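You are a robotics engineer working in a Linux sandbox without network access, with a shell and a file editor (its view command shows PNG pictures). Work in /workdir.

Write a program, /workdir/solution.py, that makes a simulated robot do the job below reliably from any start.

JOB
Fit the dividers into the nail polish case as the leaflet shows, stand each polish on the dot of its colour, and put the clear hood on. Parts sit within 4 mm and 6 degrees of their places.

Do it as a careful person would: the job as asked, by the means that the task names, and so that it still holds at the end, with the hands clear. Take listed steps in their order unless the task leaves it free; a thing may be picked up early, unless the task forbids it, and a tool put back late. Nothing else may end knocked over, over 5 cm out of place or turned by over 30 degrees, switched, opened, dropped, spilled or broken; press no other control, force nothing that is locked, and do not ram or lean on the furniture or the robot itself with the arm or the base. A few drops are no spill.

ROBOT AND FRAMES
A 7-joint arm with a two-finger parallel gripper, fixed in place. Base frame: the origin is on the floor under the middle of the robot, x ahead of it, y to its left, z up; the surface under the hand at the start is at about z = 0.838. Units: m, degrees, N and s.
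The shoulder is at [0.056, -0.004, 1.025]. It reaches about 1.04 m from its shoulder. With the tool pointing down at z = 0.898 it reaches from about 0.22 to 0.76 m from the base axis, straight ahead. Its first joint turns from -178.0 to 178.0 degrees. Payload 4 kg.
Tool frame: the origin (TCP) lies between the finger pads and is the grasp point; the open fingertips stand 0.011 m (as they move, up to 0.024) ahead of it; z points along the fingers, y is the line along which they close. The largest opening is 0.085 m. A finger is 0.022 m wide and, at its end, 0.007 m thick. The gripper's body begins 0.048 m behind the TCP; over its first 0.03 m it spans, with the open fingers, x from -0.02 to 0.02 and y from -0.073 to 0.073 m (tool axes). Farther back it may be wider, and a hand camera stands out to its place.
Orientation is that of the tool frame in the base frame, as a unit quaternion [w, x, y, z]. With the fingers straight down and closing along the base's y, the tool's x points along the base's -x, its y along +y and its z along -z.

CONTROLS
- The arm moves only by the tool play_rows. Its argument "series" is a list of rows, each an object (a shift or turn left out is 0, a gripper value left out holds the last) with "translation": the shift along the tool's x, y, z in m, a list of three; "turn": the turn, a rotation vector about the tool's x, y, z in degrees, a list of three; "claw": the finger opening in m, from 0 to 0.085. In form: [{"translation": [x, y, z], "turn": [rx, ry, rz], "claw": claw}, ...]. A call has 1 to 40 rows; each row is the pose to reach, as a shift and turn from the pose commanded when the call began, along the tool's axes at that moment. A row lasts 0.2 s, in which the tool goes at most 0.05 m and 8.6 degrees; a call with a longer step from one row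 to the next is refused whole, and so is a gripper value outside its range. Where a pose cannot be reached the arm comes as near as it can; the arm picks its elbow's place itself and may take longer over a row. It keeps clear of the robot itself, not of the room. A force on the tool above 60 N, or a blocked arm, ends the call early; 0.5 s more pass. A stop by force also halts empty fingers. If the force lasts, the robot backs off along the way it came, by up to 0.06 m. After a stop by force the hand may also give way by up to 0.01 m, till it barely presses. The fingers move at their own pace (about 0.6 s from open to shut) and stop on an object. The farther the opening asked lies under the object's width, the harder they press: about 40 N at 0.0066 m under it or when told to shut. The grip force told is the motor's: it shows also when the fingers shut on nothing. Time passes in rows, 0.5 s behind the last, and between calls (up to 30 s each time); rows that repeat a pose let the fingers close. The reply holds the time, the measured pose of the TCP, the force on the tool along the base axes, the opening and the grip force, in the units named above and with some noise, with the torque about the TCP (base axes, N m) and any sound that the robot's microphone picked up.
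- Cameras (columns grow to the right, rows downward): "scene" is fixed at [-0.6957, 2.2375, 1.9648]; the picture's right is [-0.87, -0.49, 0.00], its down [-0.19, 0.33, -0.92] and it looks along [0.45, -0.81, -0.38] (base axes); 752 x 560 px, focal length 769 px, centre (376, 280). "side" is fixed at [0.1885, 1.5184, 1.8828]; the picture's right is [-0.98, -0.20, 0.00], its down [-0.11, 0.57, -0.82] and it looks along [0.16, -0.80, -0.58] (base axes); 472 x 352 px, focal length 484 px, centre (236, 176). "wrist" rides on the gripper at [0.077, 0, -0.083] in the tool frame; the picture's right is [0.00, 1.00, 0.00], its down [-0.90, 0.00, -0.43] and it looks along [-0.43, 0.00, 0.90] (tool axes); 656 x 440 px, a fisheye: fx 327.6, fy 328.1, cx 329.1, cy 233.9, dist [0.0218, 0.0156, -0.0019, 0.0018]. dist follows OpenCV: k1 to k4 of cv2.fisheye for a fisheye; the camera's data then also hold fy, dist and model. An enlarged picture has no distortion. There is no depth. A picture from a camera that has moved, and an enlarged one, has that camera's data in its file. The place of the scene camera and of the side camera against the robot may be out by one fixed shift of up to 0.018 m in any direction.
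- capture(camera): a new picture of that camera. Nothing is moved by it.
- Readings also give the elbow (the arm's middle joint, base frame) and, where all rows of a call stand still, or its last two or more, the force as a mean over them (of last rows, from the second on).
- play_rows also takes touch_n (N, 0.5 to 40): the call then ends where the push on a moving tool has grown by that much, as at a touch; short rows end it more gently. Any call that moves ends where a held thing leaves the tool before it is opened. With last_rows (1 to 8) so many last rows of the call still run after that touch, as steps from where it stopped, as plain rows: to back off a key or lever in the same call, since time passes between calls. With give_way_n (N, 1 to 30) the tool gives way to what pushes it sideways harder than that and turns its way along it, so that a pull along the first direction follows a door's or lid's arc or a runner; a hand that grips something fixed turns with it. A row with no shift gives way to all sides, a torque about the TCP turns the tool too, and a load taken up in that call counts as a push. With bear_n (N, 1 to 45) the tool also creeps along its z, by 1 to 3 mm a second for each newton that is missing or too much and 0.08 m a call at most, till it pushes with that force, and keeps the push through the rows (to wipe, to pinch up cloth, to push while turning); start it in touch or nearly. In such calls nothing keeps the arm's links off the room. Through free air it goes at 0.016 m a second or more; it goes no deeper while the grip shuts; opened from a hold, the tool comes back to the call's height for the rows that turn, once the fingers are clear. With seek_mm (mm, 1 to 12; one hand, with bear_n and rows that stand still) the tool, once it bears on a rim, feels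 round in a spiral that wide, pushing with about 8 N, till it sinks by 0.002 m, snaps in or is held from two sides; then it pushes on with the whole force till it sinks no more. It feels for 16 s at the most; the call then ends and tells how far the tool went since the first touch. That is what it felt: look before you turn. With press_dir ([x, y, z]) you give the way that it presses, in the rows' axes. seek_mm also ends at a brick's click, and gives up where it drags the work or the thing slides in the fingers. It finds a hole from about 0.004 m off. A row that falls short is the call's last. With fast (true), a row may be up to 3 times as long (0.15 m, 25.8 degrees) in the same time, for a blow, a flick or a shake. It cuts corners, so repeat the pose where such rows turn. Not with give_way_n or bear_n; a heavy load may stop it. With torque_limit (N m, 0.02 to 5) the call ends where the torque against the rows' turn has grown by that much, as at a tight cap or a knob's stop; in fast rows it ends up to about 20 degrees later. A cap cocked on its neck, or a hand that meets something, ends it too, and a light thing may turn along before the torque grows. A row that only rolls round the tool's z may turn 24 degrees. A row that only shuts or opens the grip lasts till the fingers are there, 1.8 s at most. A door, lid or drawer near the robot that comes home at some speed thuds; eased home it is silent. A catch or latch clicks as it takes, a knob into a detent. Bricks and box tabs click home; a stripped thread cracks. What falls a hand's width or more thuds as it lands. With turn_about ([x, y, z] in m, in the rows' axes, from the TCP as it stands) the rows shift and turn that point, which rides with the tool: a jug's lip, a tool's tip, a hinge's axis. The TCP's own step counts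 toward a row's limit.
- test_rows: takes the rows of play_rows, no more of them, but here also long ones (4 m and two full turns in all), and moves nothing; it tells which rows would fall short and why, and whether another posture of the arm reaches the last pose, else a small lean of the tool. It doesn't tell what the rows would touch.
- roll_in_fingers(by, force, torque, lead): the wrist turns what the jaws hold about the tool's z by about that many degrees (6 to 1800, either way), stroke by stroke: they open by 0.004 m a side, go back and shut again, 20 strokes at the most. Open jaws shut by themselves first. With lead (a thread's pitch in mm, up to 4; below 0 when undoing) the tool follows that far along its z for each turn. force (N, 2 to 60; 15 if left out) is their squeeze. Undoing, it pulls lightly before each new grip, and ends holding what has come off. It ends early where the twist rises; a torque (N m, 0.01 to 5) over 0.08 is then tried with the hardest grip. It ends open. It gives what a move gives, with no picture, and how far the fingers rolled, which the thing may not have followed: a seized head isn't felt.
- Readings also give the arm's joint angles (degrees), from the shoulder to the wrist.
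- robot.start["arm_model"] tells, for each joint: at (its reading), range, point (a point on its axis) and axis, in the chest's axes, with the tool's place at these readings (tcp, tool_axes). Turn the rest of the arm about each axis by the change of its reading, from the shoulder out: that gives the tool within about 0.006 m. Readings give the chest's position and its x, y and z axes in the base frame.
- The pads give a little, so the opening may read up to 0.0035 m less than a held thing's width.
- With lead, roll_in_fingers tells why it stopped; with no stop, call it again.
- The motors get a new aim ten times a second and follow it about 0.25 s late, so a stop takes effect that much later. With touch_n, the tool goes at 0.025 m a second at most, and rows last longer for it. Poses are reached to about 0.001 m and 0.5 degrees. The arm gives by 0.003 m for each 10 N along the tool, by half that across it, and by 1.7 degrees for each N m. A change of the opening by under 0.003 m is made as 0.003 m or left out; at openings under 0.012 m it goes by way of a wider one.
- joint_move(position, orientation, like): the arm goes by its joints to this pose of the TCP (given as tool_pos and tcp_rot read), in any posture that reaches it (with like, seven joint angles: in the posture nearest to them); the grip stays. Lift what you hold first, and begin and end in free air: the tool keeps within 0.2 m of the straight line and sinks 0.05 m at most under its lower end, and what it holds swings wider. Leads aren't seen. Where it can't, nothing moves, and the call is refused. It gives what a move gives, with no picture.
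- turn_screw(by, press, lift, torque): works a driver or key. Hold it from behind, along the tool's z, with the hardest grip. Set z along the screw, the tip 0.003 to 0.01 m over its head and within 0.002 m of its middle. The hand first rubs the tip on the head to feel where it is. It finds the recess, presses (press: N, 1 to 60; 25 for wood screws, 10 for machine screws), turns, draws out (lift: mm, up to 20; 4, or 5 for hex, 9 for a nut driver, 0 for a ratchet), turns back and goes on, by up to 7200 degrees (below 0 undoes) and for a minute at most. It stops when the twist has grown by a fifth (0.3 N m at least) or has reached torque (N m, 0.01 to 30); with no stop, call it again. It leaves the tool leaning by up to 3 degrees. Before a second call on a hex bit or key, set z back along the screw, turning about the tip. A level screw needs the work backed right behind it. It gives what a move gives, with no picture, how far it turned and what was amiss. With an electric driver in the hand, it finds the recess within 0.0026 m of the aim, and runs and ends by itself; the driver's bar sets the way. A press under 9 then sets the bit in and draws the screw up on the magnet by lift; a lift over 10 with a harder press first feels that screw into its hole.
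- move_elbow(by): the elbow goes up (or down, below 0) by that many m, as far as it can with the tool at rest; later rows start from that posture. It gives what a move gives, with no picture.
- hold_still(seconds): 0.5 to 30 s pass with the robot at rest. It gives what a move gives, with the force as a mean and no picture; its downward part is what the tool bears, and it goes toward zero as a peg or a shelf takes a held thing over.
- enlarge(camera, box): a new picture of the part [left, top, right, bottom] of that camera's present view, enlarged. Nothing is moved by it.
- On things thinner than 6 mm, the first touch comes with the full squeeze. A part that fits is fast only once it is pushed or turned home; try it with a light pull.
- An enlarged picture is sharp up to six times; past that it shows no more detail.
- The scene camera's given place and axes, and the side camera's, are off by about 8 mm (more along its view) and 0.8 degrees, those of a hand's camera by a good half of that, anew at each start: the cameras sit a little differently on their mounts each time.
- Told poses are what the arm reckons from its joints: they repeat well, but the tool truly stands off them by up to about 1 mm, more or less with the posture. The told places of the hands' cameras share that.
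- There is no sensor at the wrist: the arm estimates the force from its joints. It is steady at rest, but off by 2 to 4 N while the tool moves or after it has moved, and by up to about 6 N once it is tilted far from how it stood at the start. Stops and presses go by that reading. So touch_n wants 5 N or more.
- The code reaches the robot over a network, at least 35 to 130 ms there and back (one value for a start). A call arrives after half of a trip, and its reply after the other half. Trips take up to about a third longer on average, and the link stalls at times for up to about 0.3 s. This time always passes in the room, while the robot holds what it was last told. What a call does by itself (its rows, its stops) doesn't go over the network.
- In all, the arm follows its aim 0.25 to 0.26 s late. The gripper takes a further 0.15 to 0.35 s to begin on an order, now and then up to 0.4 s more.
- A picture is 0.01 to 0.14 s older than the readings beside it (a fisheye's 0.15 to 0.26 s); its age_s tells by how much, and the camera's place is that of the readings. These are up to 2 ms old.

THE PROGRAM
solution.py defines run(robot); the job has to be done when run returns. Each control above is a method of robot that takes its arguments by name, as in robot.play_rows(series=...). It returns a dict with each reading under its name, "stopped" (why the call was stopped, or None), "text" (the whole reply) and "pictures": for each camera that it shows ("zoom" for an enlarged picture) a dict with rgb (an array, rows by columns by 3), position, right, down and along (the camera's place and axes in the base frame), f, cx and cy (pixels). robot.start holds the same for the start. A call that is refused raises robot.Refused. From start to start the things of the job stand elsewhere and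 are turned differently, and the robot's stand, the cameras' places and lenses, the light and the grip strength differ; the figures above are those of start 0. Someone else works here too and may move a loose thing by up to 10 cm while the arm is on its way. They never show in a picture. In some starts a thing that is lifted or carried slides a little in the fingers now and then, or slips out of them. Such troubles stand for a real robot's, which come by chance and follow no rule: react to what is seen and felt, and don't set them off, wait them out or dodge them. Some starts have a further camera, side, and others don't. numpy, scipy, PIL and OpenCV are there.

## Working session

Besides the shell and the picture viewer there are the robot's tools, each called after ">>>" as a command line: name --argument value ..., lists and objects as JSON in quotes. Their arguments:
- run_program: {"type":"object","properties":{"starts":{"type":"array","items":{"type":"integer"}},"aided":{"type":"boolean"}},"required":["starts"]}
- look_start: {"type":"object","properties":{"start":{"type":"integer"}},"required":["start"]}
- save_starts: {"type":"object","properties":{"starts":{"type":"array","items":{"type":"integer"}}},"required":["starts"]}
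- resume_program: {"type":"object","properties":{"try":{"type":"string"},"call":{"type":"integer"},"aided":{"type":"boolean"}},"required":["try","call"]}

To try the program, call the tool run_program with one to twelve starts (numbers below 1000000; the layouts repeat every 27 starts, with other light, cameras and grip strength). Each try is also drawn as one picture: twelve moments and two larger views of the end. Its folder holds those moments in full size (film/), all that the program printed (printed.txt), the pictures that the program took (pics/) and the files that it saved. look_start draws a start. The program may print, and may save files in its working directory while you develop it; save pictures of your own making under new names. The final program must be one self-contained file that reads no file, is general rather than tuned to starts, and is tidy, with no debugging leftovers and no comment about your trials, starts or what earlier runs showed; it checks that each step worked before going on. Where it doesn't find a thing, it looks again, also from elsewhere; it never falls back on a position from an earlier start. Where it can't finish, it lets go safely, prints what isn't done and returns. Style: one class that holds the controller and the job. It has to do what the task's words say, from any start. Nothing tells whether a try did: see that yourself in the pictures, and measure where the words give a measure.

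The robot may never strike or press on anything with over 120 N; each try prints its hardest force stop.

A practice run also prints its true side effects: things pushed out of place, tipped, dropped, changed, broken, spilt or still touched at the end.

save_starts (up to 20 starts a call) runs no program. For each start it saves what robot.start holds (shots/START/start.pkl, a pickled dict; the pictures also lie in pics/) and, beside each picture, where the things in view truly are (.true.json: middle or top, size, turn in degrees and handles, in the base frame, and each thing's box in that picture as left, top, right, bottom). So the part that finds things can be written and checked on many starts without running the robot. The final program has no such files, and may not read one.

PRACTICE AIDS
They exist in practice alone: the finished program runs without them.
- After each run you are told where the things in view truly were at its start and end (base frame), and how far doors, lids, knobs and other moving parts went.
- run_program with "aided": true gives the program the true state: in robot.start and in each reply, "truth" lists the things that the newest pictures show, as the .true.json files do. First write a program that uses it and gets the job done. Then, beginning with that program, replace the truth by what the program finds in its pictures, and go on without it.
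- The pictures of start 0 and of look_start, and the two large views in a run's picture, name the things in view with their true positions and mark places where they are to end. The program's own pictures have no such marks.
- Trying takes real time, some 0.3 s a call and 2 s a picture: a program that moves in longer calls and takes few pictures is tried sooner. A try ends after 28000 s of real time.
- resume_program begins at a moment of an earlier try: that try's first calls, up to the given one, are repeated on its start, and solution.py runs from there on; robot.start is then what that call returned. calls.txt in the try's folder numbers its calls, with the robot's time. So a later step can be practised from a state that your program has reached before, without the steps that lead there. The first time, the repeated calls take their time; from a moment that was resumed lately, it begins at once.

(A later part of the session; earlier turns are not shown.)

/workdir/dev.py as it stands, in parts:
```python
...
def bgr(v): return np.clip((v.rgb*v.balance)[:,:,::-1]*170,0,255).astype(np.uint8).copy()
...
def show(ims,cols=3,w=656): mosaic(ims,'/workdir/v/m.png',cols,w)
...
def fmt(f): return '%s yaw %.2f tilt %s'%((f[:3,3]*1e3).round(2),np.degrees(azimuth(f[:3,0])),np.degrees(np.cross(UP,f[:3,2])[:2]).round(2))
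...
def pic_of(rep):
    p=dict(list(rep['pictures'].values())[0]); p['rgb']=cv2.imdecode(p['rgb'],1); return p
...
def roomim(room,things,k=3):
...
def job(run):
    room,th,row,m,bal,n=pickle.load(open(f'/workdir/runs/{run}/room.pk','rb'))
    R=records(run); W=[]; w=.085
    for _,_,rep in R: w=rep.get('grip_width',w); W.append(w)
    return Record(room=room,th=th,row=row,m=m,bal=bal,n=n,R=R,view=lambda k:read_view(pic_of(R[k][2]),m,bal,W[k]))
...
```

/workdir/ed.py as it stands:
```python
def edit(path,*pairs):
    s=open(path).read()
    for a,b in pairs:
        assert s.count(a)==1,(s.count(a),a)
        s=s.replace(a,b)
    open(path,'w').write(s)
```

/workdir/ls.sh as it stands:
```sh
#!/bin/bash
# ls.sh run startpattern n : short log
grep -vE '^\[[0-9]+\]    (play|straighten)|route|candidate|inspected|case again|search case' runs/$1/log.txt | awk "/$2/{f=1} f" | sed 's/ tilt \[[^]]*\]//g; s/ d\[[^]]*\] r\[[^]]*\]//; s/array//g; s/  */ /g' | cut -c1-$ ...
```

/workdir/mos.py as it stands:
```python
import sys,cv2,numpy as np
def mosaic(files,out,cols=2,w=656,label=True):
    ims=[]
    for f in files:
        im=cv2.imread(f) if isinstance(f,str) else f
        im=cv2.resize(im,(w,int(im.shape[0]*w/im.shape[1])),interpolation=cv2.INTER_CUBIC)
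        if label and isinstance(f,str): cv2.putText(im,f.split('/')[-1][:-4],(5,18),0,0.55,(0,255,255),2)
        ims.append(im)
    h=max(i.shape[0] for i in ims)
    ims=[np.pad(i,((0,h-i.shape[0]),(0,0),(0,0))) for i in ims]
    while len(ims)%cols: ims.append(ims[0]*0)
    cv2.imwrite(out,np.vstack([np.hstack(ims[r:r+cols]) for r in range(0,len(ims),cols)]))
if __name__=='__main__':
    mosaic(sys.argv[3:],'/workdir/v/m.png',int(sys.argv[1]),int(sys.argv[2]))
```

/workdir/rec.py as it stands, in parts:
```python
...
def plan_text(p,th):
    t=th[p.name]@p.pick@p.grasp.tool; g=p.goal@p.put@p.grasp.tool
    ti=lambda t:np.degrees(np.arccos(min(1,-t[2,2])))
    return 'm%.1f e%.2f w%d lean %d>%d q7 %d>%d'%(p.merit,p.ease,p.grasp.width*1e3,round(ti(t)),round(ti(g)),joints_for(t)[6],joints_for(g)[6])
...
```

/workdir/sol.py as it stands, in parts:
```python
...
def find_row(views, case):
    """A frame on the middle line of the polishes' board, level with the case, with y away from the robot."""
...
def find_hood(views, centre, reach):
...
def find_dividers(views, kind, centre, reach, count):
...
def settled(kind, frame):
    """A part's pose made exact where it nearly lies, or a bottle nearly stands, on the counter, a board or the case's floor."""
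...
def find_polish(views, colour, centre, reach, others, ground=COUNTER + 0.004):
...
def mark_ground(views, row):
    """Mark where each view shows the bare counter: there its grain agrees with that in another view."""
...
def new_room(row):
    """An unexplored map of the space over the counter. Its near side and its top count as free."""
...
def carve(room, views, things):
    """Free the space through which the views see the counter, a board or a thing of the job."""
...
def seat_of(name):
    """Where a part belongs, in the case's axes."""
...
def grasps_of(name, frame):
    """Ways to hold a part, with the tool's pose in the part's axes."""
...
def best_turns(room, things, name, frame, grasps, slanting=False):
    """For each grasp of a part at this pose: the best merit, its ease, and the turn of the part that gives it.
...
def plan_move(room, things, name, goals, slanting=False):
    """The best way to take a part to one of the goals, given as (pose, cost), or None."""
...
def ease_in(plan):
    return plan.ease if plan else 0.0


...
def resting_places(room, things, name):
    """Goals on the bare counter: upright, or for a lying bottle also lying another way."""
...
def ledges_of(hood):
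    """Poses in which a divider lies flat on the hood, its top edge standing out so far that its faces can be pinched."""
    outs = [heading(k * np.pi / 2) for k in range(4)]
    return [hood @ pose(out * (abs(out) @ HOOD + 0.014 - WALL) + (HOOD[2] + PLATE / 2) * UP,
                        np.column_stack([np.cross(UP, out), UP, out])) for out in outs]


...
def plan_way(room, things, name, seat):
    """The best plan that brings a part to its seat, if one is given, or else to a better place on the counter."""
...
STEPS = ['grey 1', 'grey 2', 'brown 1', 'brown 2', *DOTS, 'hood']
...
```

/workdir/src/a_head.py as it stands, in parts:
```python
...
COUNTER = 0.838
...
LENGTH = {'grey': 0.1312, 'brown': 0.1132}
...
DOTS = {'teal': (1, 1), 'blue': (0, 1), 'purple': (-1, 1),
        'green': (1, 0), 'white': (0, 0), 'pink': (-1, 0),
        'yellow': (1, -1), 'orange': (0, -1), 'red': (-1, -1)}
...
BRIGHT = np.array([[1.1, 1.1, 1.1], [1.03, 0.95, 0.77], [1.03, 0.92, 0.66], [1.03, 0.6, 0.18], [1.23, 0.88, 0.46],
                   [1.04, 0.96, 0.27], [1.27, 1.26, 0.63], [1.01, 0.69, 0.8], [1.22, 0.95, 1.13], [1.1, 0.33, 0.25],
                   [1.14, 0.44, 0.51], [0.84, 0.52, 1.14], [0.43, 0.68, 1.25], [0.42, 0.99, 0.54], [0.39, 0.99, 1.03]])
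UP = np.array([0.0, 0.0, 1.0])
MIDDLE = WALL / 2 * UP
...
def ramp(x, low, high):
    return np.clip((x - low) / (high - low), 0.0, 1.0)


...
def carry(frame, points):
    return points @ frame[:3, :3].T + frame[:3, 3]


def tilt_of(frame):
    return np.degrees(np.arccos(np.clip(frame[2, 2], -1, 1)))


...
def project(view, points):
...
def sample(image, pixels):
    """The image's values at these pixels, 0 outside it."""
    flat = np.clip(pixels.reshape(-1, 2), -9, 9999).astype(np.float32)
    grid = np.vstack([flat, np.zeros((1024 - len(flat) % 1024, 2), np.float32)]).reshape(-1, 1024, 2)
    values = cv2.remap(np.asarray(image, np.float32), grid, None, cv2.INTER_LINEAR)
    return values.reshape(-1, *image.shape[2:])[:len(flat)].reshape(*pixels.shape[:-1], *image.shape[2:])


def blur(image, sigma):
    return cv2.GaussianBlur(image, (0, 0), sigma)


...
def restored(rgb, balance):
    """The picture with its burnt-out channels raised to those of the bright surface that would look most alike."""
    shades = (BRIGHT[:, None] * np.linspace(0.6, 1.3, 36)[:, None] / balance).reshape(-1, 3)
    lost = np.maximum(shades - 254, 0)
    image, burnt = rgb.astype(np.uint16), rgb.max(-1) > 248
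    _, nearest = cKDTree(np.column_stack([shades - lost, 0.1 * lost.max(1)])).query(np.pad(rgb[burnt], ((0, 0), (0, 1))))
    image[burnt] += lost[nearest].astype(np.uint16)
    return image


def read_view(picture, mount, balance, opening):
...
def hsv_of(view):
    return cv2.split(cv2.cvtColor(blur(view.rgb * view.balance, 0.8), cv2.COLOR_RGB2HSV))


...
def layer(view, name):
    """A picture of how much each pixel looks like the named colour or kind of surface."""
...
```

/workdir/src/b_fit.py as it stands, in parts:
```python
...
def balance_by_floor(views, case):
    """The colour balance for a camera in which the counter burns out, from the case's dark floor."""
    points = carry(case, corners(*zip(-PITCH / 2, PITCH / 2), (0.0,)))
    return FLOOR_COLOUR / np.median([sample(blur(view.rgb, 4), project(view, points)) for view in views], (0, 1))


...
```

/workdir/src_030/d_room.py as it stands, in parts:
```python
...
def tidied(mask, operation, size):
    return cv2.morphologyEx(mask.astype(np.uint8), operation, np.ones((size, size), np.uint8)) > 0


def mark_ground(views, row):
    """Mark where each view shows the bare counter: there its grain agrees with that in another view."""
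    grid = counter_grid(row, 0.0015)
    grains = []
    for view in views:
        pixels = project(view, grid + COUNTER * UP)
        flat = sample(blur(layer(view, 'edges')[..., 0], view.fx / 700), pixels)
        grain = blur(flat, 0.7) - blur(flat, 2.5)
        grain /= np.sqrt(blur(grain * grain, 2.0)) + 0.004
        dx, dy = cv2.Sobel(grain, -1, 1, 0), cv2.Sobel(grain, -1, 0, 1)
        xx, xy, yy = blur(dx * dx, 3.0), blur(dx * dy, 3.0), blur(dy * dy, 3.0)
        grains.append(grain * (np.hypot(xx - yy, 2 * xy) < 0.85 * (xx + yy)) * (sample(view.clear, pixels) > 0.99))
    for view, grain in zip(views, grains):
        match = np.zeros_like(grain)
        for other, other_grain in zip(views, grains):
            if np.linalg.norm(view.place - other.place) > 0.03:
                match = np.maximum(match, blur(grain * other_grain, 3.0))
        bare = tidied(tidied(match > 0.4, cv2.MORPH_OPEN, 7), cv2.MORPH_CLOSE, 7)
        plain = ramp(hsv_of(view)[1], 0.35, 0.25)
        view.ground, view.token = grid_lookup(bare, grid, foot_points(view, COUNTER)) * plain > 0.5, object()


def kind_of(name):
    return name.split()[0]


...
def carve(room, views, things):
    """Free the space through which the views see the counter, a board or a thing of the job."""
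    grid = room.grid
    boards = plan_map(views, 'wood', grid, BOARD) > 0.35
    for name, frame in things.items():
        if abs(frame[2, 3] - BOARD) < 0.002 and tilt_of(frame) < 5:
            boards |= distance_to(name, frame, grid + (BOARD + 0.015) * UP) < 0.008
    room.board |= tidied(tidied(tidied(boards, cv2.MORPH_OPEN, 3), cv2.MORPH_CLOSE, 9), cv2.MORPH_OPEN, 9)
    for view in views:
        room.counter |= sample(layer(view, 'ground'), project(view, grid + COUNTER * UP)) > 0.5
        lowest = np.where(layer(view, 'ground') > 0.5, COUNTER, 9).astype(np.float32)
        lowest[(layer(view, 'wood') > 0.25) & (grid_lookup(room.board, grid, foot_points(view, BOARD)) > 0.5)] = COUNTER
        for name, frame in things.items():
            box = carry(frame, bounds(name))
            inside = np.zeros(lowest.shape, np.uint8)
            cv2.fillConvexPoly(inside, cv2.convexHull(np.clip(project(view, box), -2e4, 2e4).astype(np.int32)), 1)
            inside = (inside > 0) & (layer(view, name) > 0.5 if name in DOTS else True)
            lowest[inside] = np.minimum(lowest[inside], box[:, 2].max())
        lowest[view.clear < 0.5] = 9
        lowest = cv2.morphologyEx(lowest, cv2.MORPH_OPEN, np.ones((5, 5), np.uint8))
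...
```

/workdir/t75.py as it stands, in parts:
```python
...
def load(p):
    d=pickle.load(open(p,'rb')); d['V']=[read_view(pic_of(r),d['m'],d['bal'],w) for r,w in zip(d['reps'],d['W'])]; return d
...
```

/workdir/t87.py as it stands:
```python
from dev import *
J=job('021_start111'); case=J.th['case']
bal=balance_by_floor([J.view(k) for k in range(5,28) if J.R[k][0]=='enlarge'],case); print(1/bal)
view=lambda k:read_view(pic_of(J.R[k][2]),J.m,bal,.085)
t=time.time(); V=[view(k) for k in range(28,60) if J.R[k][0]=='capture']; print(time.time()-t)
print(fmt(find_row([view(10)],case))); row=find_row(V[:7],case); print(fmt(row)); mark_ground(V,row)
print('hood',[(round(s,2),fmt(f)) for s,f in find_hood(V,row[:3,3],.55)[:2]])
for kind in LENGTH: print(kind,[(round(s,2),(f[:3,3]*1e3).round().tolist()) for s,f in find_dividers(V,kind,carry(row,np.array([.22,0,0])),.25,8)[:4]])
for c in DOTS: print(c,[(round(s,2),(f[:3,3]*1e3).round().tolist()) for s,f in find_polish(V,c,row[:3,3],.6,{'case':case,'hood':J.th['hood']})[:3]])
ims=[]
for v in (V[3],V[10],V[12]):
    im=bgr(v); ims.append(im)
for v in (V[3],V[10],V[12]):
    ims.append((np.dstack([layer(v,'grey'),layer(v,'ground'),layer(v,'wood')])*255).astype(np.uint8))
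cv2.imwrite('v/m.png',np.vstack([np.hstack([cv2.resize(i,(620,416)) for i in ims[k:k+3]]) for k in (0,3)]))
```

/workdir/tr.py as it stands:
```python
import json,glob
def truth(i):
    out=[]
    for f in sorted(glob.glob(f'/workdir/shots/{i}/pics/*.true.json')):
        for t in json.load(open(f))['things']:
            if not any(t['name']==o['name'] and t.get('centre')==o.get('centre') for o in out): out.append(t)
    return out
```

```bash
cd /workdir && export OMP_NUM_THREADS=1 && cat > e1.py <<'E'
from ed import edit
edit('src/a_head.py',('''    shades = (BRIGHT[:, None] * np.linspace(0.6, 1.3, 36)[:, None] / balance).reshape(-1, 3)
    lost = np.maximum(shades - 254, 0)
    image, burnt = rgb.astype(np.uint16), rgb.max(-1) > 248
    _, nearest = cKDTree(np.column_stack([shades - lost, 0.1 * lost.max(1)])).query(np.pad(rgb[burnt], ((0, 0), (0, 1))))
''','''    light = np.linspace(0.6, 1.3, 36)
    shades = (light[:, None, None] * BRIGHT / balance).reshape(-1, 3)
    lost, unlikely = np.maximum(shades - 254, 0), 60 * (light - 0.95).repeat(len(BRIGHT))
    image, burnt = rgb.astype(np.uint16), rgb.max(-1) > 248
    _, nearest = cKDTree(np.column_stack([shades - lost, unlikely])).query(np.pad(rgb[burnt], ((0, 0), (0, 1))))
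'''))
E
python3 e1.py && time python3 t87.py
```

```text
[308.9673913  289.33988531 262.05708661]
1.1262187957763672
[381.45 447.38 838.  ] yaw -48.00 tilt [0. 0.]
[367.39 434.73 838.  ] yaw -54.00 tilt [0. 0.]
hood [(np.float64(0.41), '[601.56 174.96 841.17] yaw 138.68 tilt [ 0.04 -0.04]'), (np.float64(0.17), '[600.46 640.71 841.9 ] yaw 127.38 tilt [ 0.02 -0.01]')]
grey [(np.float64(0.69), [437.0, 310.0, 846.0]), (np.float64(0.63), [468.0, 286.0, 846.0]), (np.float64(0.32), [465.0, 178.0, 846.0]), (np.float64(0.16), [320.0, 483.0, 838.0])]
brown [(np.float64(0.61), [526.0, 237.0, 846.0]), (np.float64(0.59), [496.0, 261.0, 846.0]), (np.float64(0.1), [461.0, 301.0, 846.0]), (np.float64(0.08), [281.0, 494.0, 838.0])]
teal [(0.38, [355.0, 599.0, 844.0]), (0.19, [636.0, 514.0, 856.0]), (0.15, [527.0, 638.0, 858.0])]
blue [(0.56, [68.0, 685.0, 845.0])]
purple [(0.4, [151.0, 704.0, 845.0])]
green [(0.42, [313.0, 637.0, 845.0])]
white [(np.float64(0.15), [670.0, 711.0, 856.0]), (np.float64(0.12), [440.0, 934.0, 855.0]), (np.float64(0.1), [846.0, 542.0, 842.0])]
pink [(0.12, [-83.0, 211.0, 856.0]), (0.12, [-82.0, 211.0, 856.0]), (0.06, [717.0, 846.0, 857.0])]
yellow [(0.2, [179.0, 520.0, 852.0]), (0.03, [969.0, -57.0, 855.0]), (0.01, [-58.0, 775.0, 857.0])]
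orange [(0.25, [235.0, 689.0, 844.0]), (0.13, [491.0, 627.0, 856.0]), (0.08, [476.0, 259.0, 856.0])]
red [(0.36, [261.0, 498.0, 842.0])]
real	0m14.001s
user	0m13.988s
sys	0m0.340s
```

View /workdir/v/m.png

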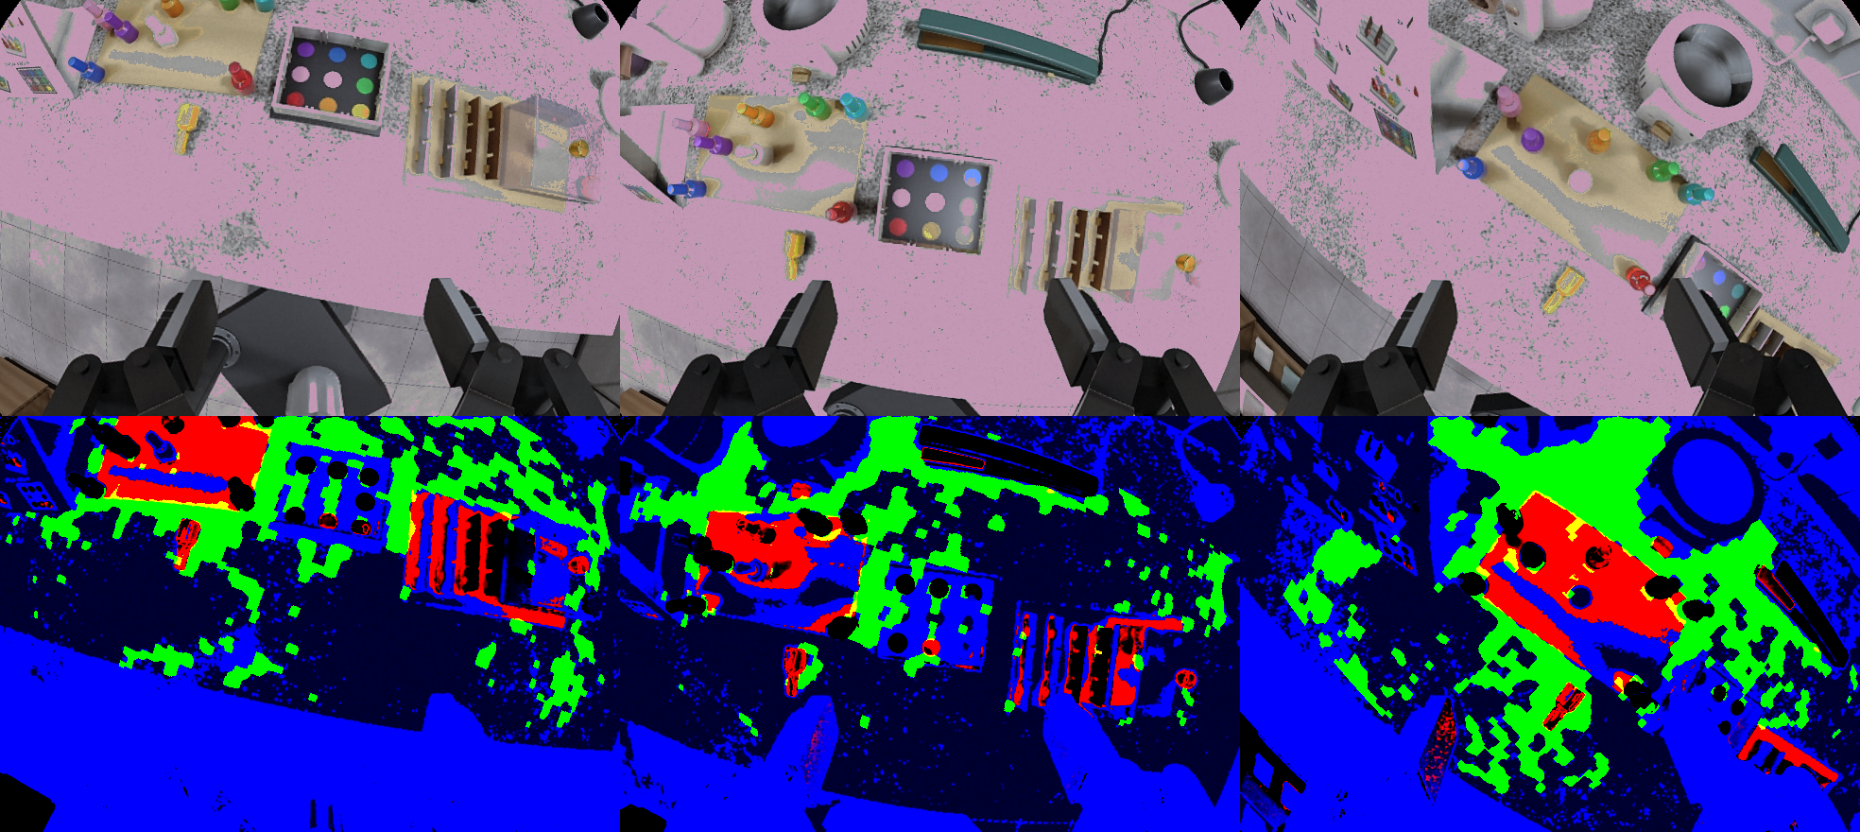

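```bash
cd /workdir && export OMP_NUM_THREADS=1 && cat > e1.py <<'E'
from ed import edit
edit('src/a_head.py',('''    light = np.linspace(0.6, 1.3, 36)
    shades = (light[:, None, None] * BRIGHT / balance).reshape(-1, 3)
    lost, unlikely = np.maximum(shades - 254, 0), 60 * (light - 0.95).repeat(len(BRIGHT))
    image, burnt = rgb.astype(np.uint16), rgb.max(-1) > 248
    _, nearest = cKDTree(np.column_stack([shades - lost, unlikely])).query(np.pad(rgb[burnt], ((0, 0), (0, 1))))
''','''    shades = (BRIGHT[:, None] * np.linspace(0.6, 1.3, 36)[:, None] / balance).reshape(-1, 3)
    lost = np.maximum(shades - 254, 0)
    image, burnt = rgb.astype(np.uint16), rgb.max(-1) > 248
    _, nearest = cKDTree(np.column_stack([shades - lost, 0.1 * lost.max(1)])).query(np.pad(rgb[burnt], ((0, 0), (0, 1))))
'''))
E
python3 e1.py && cat > t88.py <<'E'
from dev import *
J=job('021_start111'); case=J.th['case']
bal=balance_by_floor([J.view(k) for k in range(5,28) if J.R[k][0]=='enlarge'],case); print(1/bal)
view=lambda k:read_view(pic_of(J.R[k][2]),J.m,bal,.085)
V=[view(k) for k in range(28,60) if J.R[k][0]=='capture']
row=find_row(V[:7],case); print(fmt(row)); mark_ground(V,row)
th={'case':case,'hood':find_hood(V,row[:3,3],.55)[0][1]}
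for kind in LENGTH:
    for k,(s,f) in enumerate(find_dividers(V,kind,carry(row,np.array([.22,0,0])),.25,8)[:2]): th[f'{kind} {k+1}']=f
for c in DOTS:
    F=find_polish(V,c,row[:3,3],.6,th); print(c,[(round(s,2),(f[:3,3]*1e3).round().tolist()) for s,f in F[:3]]); th[c]=settled(c,F[0][1])
room=new_room(row); carve(room,V,th)
for n in STEPS:
    p=plan_way(room,th,n,case@seat_of(n)); print(n,p and plan_text(p,th))
v=V[10]
show([roomim(room,th),bgr(v),(np.dstack([layer(v,'grey'),layer(v,'ground'),layer(v,'wood')])*255).astype(np.uint8)],3,620)
E
time python3 t88.py
```

```text
[308.9673913  289.33988531 262.05708661]
[393.37 460.71 838.  ] yaw -45.00 tilt [0. 0.]
teal [(0.41, [356.0, 599.0, 844.0]), (0.17, [636.0, 515.0, 853.0]), (0.16, [527.0, 640.0, 859.0])]
blue [(0.57, [68.0, 685.0, 845.0]), (0.04, [24.0, 721.0, 856.0])]
purple [(0.36, [151.0, 704.0, 845.0])]
green [(0.42, [313.0, 637.0, 845.0])]
white [(np.float64(0.36), [203.0, 642.0, 847.0]), (np.float64(0.11), [869.0, 185.0, 841.0]), (np.float64(0.1), [146.0, 651.0, 855.0])]
pink [(0.57, [129.0, 762.0, 845.0]), (0.02, [703.0, 112.0, 856.0]), (0.01, [18.0, 1037.0, 856.0])]
yellow [(0.36, [180.0, 521.0, 852.0]), (0.04, [1009.0, -18.0, 851.0])]
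orange [(0.16, [235.0, 689.0, 845.0]), (0.13, [492.0, 629.0, 856.0]), (0.02, [88.0, 767.0, 857.0])]
red [(0.35, [261.0, 498.0, 842.0])]
grey 1 m24.4 e2.04 w4 lean 2>0 q7 12>82
grey 2 m24.4 e2.04 w4 lean 2>0 q7 8>81
brown 1 m23.9 e1.34 w4 lean 5>5 q7 23>-6
brown 2 None
teal m21.7 e2.21 w16 lean 30>30 q7 115>-74
blue m22.3 e1.83 w16 lean 25>25 q7 -88>73
purple m23.7 e2.02 w16 lean 20>20 q7 -11>30
green m20.9 e1.75 w16 lean 35>35 q7 -121>56
white m23.9 e1.70 w16 lean 5>5 q7 60>40
pink m21.6 e1.68 w16 lean 30>30 q7 -124>54
yellow m15.5 e1.66 w29 lean 0>0 q7 -34>77
orange m21.5 e2.15 w16 lean 35>35 q7 113>-44
red m23.9 e1.57 w16 lean 0>0 q7 67>1
hood m23.5 e1.90 w24 lean 10>10 q7 3>-45
real	0m28.524s
user	0m28.574s
sys	0m0.349s
```

View /workdir/v/m.png

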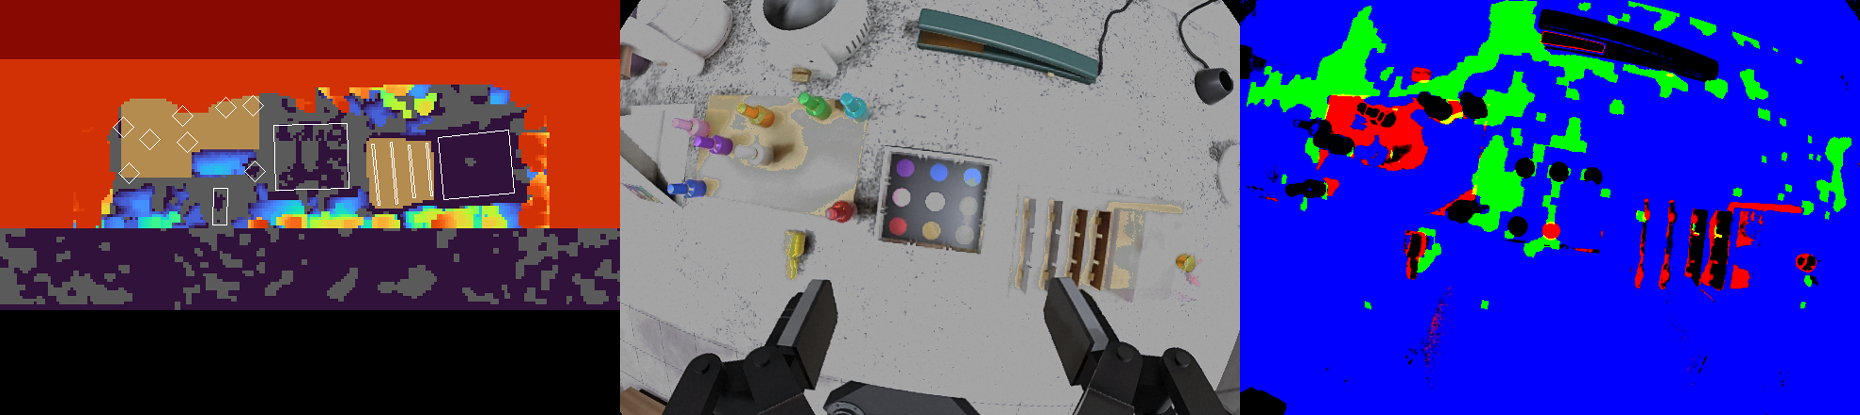

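```bash
cd /workdir && export OMP_NUM_THREADS=1 && cat > e1.py <<'E'
from ed import edit
edit('src/d_room.py',('''    """Mark where each view shows the bare counter: there its grain agrees with that in another view."""''',
'''    """Mark where each view shows the bare counter: there its grain agrees with that in another view,
    or it is burnt out between such places."""'''),
('''        plain = ramp(hsv_of(view)[1], 0.35, 0.25)
''','''        burnt = sample(blur(np.float32(view.rgb.max(-1) > 250), 2.0), project(view, grid + COUNTER * UP)) > 0.5
        bare |= burnt & tidied(bare, cv2.MORPH_CLOSE, 51)
        plain = ramp(hsv_of(view)[1], 0.35, 0.25)
'''))
E
python3 e1.py && cat >> t88.py <<'E'
p=plan_way(room,th,'hood',None); print(p and (fmt(p.goal),plan_text(p,th)))
E
time python3 t88.py | tail -16
```

```text
red [(0.35, [261.0, 498.0, 842.0])]
grey 1 m24.4 e2.04 w4 lean 2>0 q7 12>82
grey 2 m24.4 e2.04 w4 lean 2>0 q7 8>81
brown 1 m24.8 e2.04 w4 lean 1>0 q7 20>-5
brown 2 None
teal m22.1 e2.08 w16 lean 25>25 q7 124>56
blue m22.4 e1.83 w16 lean 25>25 q7 -88>63
purple m23.7 e2.02 w16 lean 20>20 q7 -11>30
green m21.3 e1.48 w16 lean 30>30 q7 -134>50
white None
pink m21.6 e1.68 w16 lean 30>30 q7 -124>54
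yellow m20.2 e2.07 w16 lean 45>45 q7 28>132
orange m21.8 e1.95 w16 lean 35>35 q7 90>-44
red m24.6 e2.01 w16 lean 0>0 q7 22>1
hood m23.9 e3.00 w24 lean 0>0 q7 17>-23
('[554.59 -90.83 838.  ] yaw 140.60 tilt [0. 0.]', 'm21.0 e3.00 w24 lean 0>0 q7 77>-73')
real	0m26.025s
user	0m26.092s
sys	0m0.324s
```

View /workdir/v/m.png

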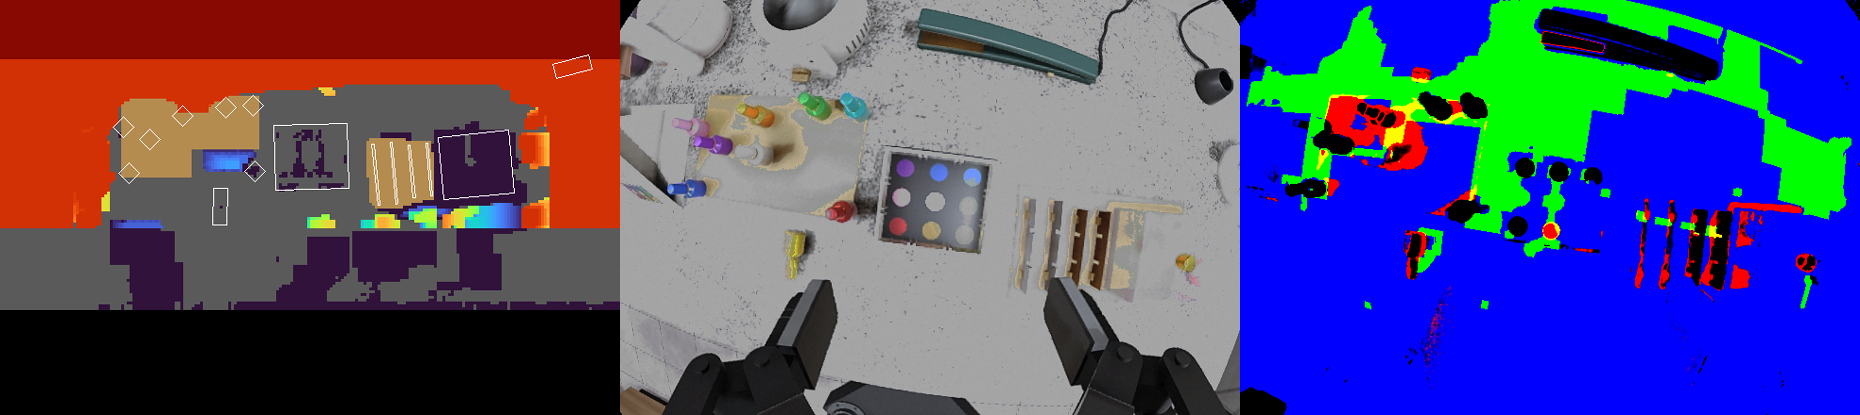

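```bash
cd /workdir && export OMP_NUM_THREADS=1 && cat > e1.py <<'E'
from ed import edit
edit('src/d_room.py',('''    """Mark where each view shows the bare counter: there its grain agrees with that in another view,
    or it is burnt out between such places."""''','''    """Mark where each view shows the bare counter: there its grain agrees with that in another view."""'''),
('''        burnt = sample(blur(np.float32(view.rgb.max(-1) > 250), 2.0), project(view, grid + COUNTER * UP)) > 0.5
        bare |= burnt & tidied(bare, cv2.MORPH_CLOSE, 51)
''',''),
('''def kind_of(name):''','''def bare_counter(view):
    """Where a view shows the counter. Where its grain is burnt out, the gaps between the marked patches count as well."""
    ground = layer(view, 'ground') > 0.5
    burnt = (blur(view.rgb, 2).max(-1) > 245) & (hsv_of(view)[1] < 0.3) & (view.balance.min() < 1 / 250)
    return ground | burnt & tidied(ground, cv2.MORPH_CLOSE, 71)


def kind_of(name):'''),
('''        room.counter |= sample(layer(view, 'ground'), project(view, grid + COUNTER * UP)) > 0.5
        lowest = np.where(layer(view, 'ground') > 0.5, COUNTER, 9).astype(np.float32)
''','''        bare = bare_counter(view)
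        room.counter |= sample(bare, project(view, grid + COUNTER * UP)) > 0.5
        lowest = np.where(bare, COUNTER, 9).astype(np.float32)
'''))
E
python3 e1.py; time python3 t88.py | tail -16
```

```text
red [(0.35, [261.0, 498.0, 842.0])]
grey 1 m24.4 e2.04 w4 lean 2>0 q7 12>82
grey 2 m24.4 e2.04 w4 lean 2>0 q7 8>81
brown 1 m24.8 e2.04 w4 lean 1>0 q7 20>-5
brown 2 None
teal m22.4 e1.91 w16 lean 20>20 q7 132>58
blue m22.5 e1.83 w16 lean 25>25 q7 -88>-63
purple m23.7 e2.02 w16 lean 20>20 q7 -11>30
green m21.8 e2.13 w16 lean 35>35 q7 102>49
white m24.3 e2.22 w16 lean 5>5 q7 60>7
pink m21.6 e1.68 w16 lean 30>30 q7 -124>-52
yellow m20.2 e2.07 w16 lean 45>45 q7 28>132
orange m21.8 e1.74 w16 lean 30>30 q7 108>45
red m24.6 e2.38 w16 lean 0>0 q7 7>1
hood m23.9 e3.00 w24 lean 0>0 q7 17>-23
('[630.96  36.45 838.  ] yaw 140.60 tilt [0. 0.]', 'm19.2 e2.20 w24 lean 40>40 q7 61>66')
real	0m26.939s
user	0m26.958s
sys	0m0.388s
```

View /workdir/v/m.png

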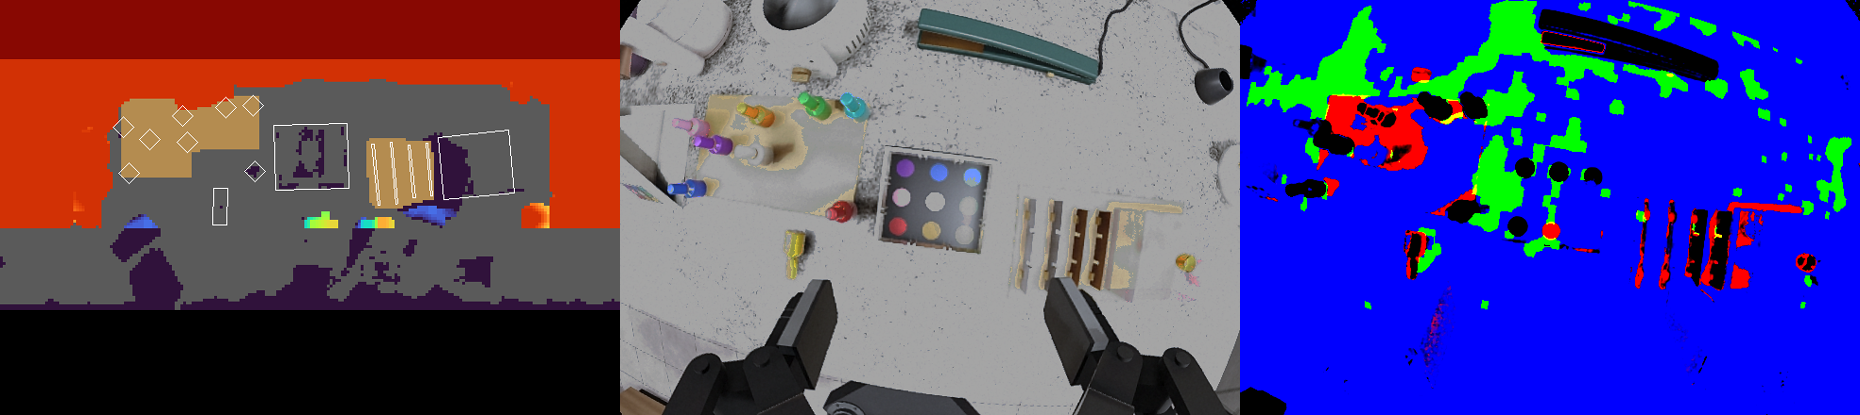

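```bash
cd /workdir && export OMP_NUM_THREADS=1; ./ls.sh 030_start189 'LOST' 40 170; cat > t89.py <<'E'
from dev import *
room,th,row,m,bal,n=pickle.load(open('runs/030_start189/room.pk','rb'))
for k in ('case','hood','grey 1','grey 2','brown 1','brown 2'): print(k,fmt(th[k]),round(tilt_of(th[k]),1), (carry(np.linalg.inv(row),carry(th[k],MIDDLE))*1e3).round())
for k,f in room.fixed.items(): print(k,(carry(np.linalg.inv(row),f[:3,3])*1e3).round())
show([roomim(room,th,4)],1,900)
E
python3 t89.py
```

```text
[72] LOST grey 1 [ 551.4 -232.9 957.3] yaw -6.3 stopped in row 5: the held thing left the tool; the commanded pose is now the measured one
[72] TROUBLE the grey 1 part slipped out of the fingers 
[103] hood 0.7802 [ 528.3 -446.1 844.7] yaw 83.9
[113] grey [0.19]
[125] stray grey 1 [(0.01, ([0.525, 0.388, 0.845])), (0.24, ([ 0.55 , -0.235, 0.858])), (0.37, ([ 0.551, -0.234, 0.861]))]
[131] near grey 1 [ 0.549 -0.251 0.861] 0.5992 [ 550.2 -234.5 860.3] yaw 173.1
[131] PLAN hood [ 357.3 -256. 838. ] yaw 83.9 m23.7 e3.00 w24 lean 10>10 q7 8>6 [0. 0. 0.09]
[133] again hood 0.5746 1.0 [ 528.1 -446.1 844.8] yaw 83.6
[140] in hand hood 0.7698 [ 358.1 -255.6 930.1] yaw -96.4
[143] lowered 0.0015
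[147] again hood 0.7538 1.0 [ 358.3 -256.4 838.1] yaw 84.2
[147] PLAN hood [ 357.3 -256. 838. ] yaw 84.2 m24.0 e3.00 w24 lean 0>0 q7 4>4 [0. 0. 0.09]
[149] again hood 0.7079 1.0 [ 358.1 -256.2 838.2] yaw 84.1
[156] in hand hood 0.8135 [ 356.9 -255.7 929.6] yaw -95.3
[159] lowered 0.0014
[163] again hood 0.7829 1.0 [ 357. -256.6 838.2] yaw 84.1
[163] PLAN hood [ 357.3 -256. 838. ] yaw 84.1 m24.0 e3.00 w24 lean 0>0 q7 4>4 [0. 0. 0.09]
[165] again hood 0.7838 1.0 [ 357.3 -256.6 838.3] yaw 84.1
[170] LOST hood [ 357.4 -256.6 1010. ] yaw -35.6 stopped in row 4: the held thing left the tool; the commanded pose is now the measured one
[170] TROUBLE the hood part slipped out of the fingers 
[200] hood 0.7915 [ 346.6 -285.1 838.6] yaw 81.6
[206] leaning hood 0.6978 [ 346.9 -284.8 839.5] yaw 81.6
[216] grey [0.19]
[228] stray grey 1 [(0.01, ([0.748, 0.097, 0.883])), (0.23, ([ 0.551, -0.234, 0.863])), (0.4, ([ 0.551, -0.234, 0.86 ]))]
[234] near grey 1 [ 0.549 -0.251 0.861] 0.6184 [ 550.2 -234.5 860.4] yaw 173.2
[234] PLAN hood [ 357.3 -280. 838. ] yaw 81.6 m24.0 e3.00 w24 lean 0>0 q7 7>4 [0. 0. 0.09]
[236] again hood 0.7982 1.0 [ 347.6 -284.5 839.5] yaw 81.7
[243] in hand hood 0.7527 [ 357. -280.7 928.6] yaw -98.8
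[246] lowered 0.0024
[250] again hood 0.7653 1.0 [ 357.6 -280.5 838.2] yaw 81.8
[250] PLAN hood [ 357.3 -280. 838. ] yaw 81.8 m24.0 e3.00 w24 lean 0>0 q7 5>5 [0. 0. 0.09]
[252] again hood 0.7485 1.0 [ 357.3 -280.8 838.3] yaw 81.9
[259] in hand hood 0.7994 [ 357.4 -279.8 928.9] yaw -98.7
[262] lowered 0.0017
[266] again hood 0.7324 1.0 [ 356.9 -280.4 838.1] yaw 81.7
[266] PLAN hood [ 357.3 -280. 838. ] yaw 81.7 m24.0 e3.00 w24 lean 0>0 q7 5>5 [0. 0. 0.09]
[268] again hood 0.7941 1.0 [ 356. -280.4 838.3] yaw 81.2
[275] in hand hood 0.8038 [ 358.7 -280.9 928.6] yaw -97.4
[278] lowered 0.0014
[282] again hood 0.7915 1.0 [ 357.4 -280.3 838.2] yaw 81.7
case [ 583.47 -100.32  850.  ] yaw -91.27 tilt [-0. -0.] 0.0 [  0. -26.  29.]
hood [ 356.7  -280.82  837.98] yaw 80.71 tilt [ 0.01 -0.02] 0.0 [ 181. -253.   17.]
grey 1 [ 550.13 -234.53  860.15] yaw 173.22 tilt [56.87 -6.76] 88.4 [151. -61.  23.]
grey 2 [ 546.77 -271.07  846.09] yaw 173.72 tilt [-1.46  0.16] 1.5 [171. -63.  25.]
brown 1 [ 542.7  -307.92  845.98] yaw 173.81 tilt [-0.03  0.  ] 0.0 [208. -67.  25.]
brown 2 [ 538.43 -346.24  846.02] yaw 173.77 tilt [-0.78  0.08] 0.8 [246. -71.  25.]
rack grey 1 [132. -58.   8.]
rack grey 2 [171. -63.   8.]
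rack brown 1 [208. -67.   8.]
rack brown 2 [246. -71.   8.]
```

View /workdir/v/m.png

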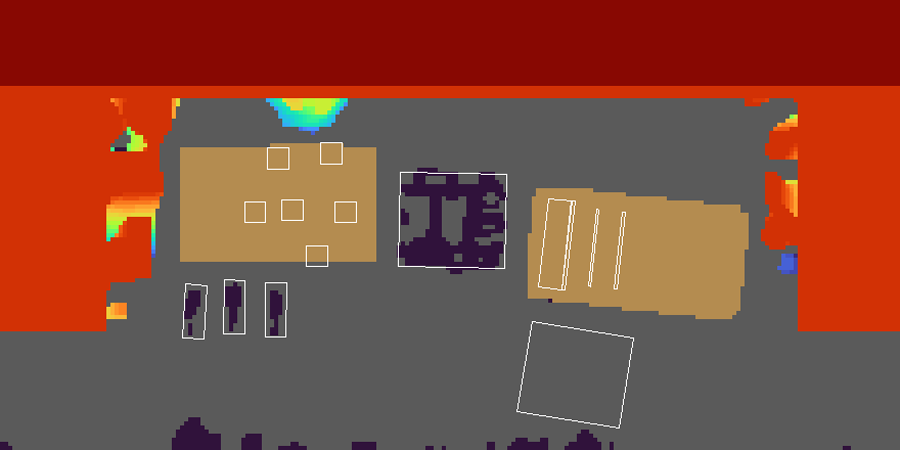

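```bash
cd /workdir && export OMP_NUM_THREADS=1 && cat > t89.py <<'E'
from dev import *
room,th,row,m,bal,n=pickle.load(open('runs/030_start189/room.pk','rb'))
name='grey 1'; seat=th['case']@seat_of(name)
G=grasps_of(name,th[name])
for p in best_turns(room,th,name,th[name],G,True): print('pick',p.grasp.width,round(p.ease,2),round(p.merit,1),(p.grasp.tool[:3,3]*1e3).round())
def onward(there): return plan_move(room, there, name, [(seat, 0.0)], slanting=True)
for hood,_ in [(th['hood'],0)]+resting_places(room,th,'hood'):
    there={**th,'hood':hood}
    nexts=[(l,onward({**there,name:l})) for l in ledges_of(hood)]
    print(fmt(hood),[round(ease_in(t),2) for l,t in nexts],[round(ease_in(plan_move(room,there,name,[(l,0)],True)),2) for l,t in nexts])
E
python3 t89.py
```

```text
pick 0.034 0.35 1.8 [-63. -23.  17.]
pick 0.034 0.3 1.3 [-54. -23.  17.]
pick 0.034 0.31 1.4 [-45. -23.  17.]
pick 0.034 0.3 1.3 [-36. -23.  17.]
pick 0.034 0.29 1.2 [-27. -23.  17.]
pick 0.034 0.28 1.0 [-18. -23.  17.]
pick 0.034 0.27 0.9 [ -9. -23.  17.]
pick 0.034 0.25 0.7 [  0. -23.  17.]
pick 0.034 0.24 0.6 [  9. -23.  17.]
pick 0.034 0.23 0.5 [ 18. -23.  17.]
pick 0.034 0.21 0.3 [ 27. -23.  17.]
[ 356.7  -280.82  837.98] yaw 80.71 tilt [ 0.01 -0.02] [np.float64(1.02), np.float64(0.76), 0.0, 0.0] [np.float64(0.25), np.float64(0.25), np.float64(0.25), np.float64(0.25)]
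[ 357.34 -280.03  838.  ] yaw 80.71 tilt [0. 0.] [np.float64(1.02), np.float64(0.76), 0.0, 0.0] [np.float64(0.25), np.float64(0.25), np.float64(0.25), np.float64(0.25)]
[381.34 -52.03 838.  ] yaw 80.71 tilt [0. 0.] [np.float64(0.36), 0.0, np.float64(0.36), 0.0] [0.0, np.float64(0.25), np.float64(0.25), np.float64(0.25)]
[ 369.34 -136.03  838.  ] yaw 80.71 tilt [0. 0.] [np.float64(0.75), np.float64(0.36), 0.0, 0.0] [0.0, np.float64(0.25), np.float64(0.25), np.float64(0.25)]
[357.34 415.97 838.  ] yaw 80.71 tilt [0. 0.] [0.0, np.float64(1.02), np.float64(0.76), 0.0] [np.float64(0.28), np.float64(0.34), np.float64(0.25), 0.0]
```

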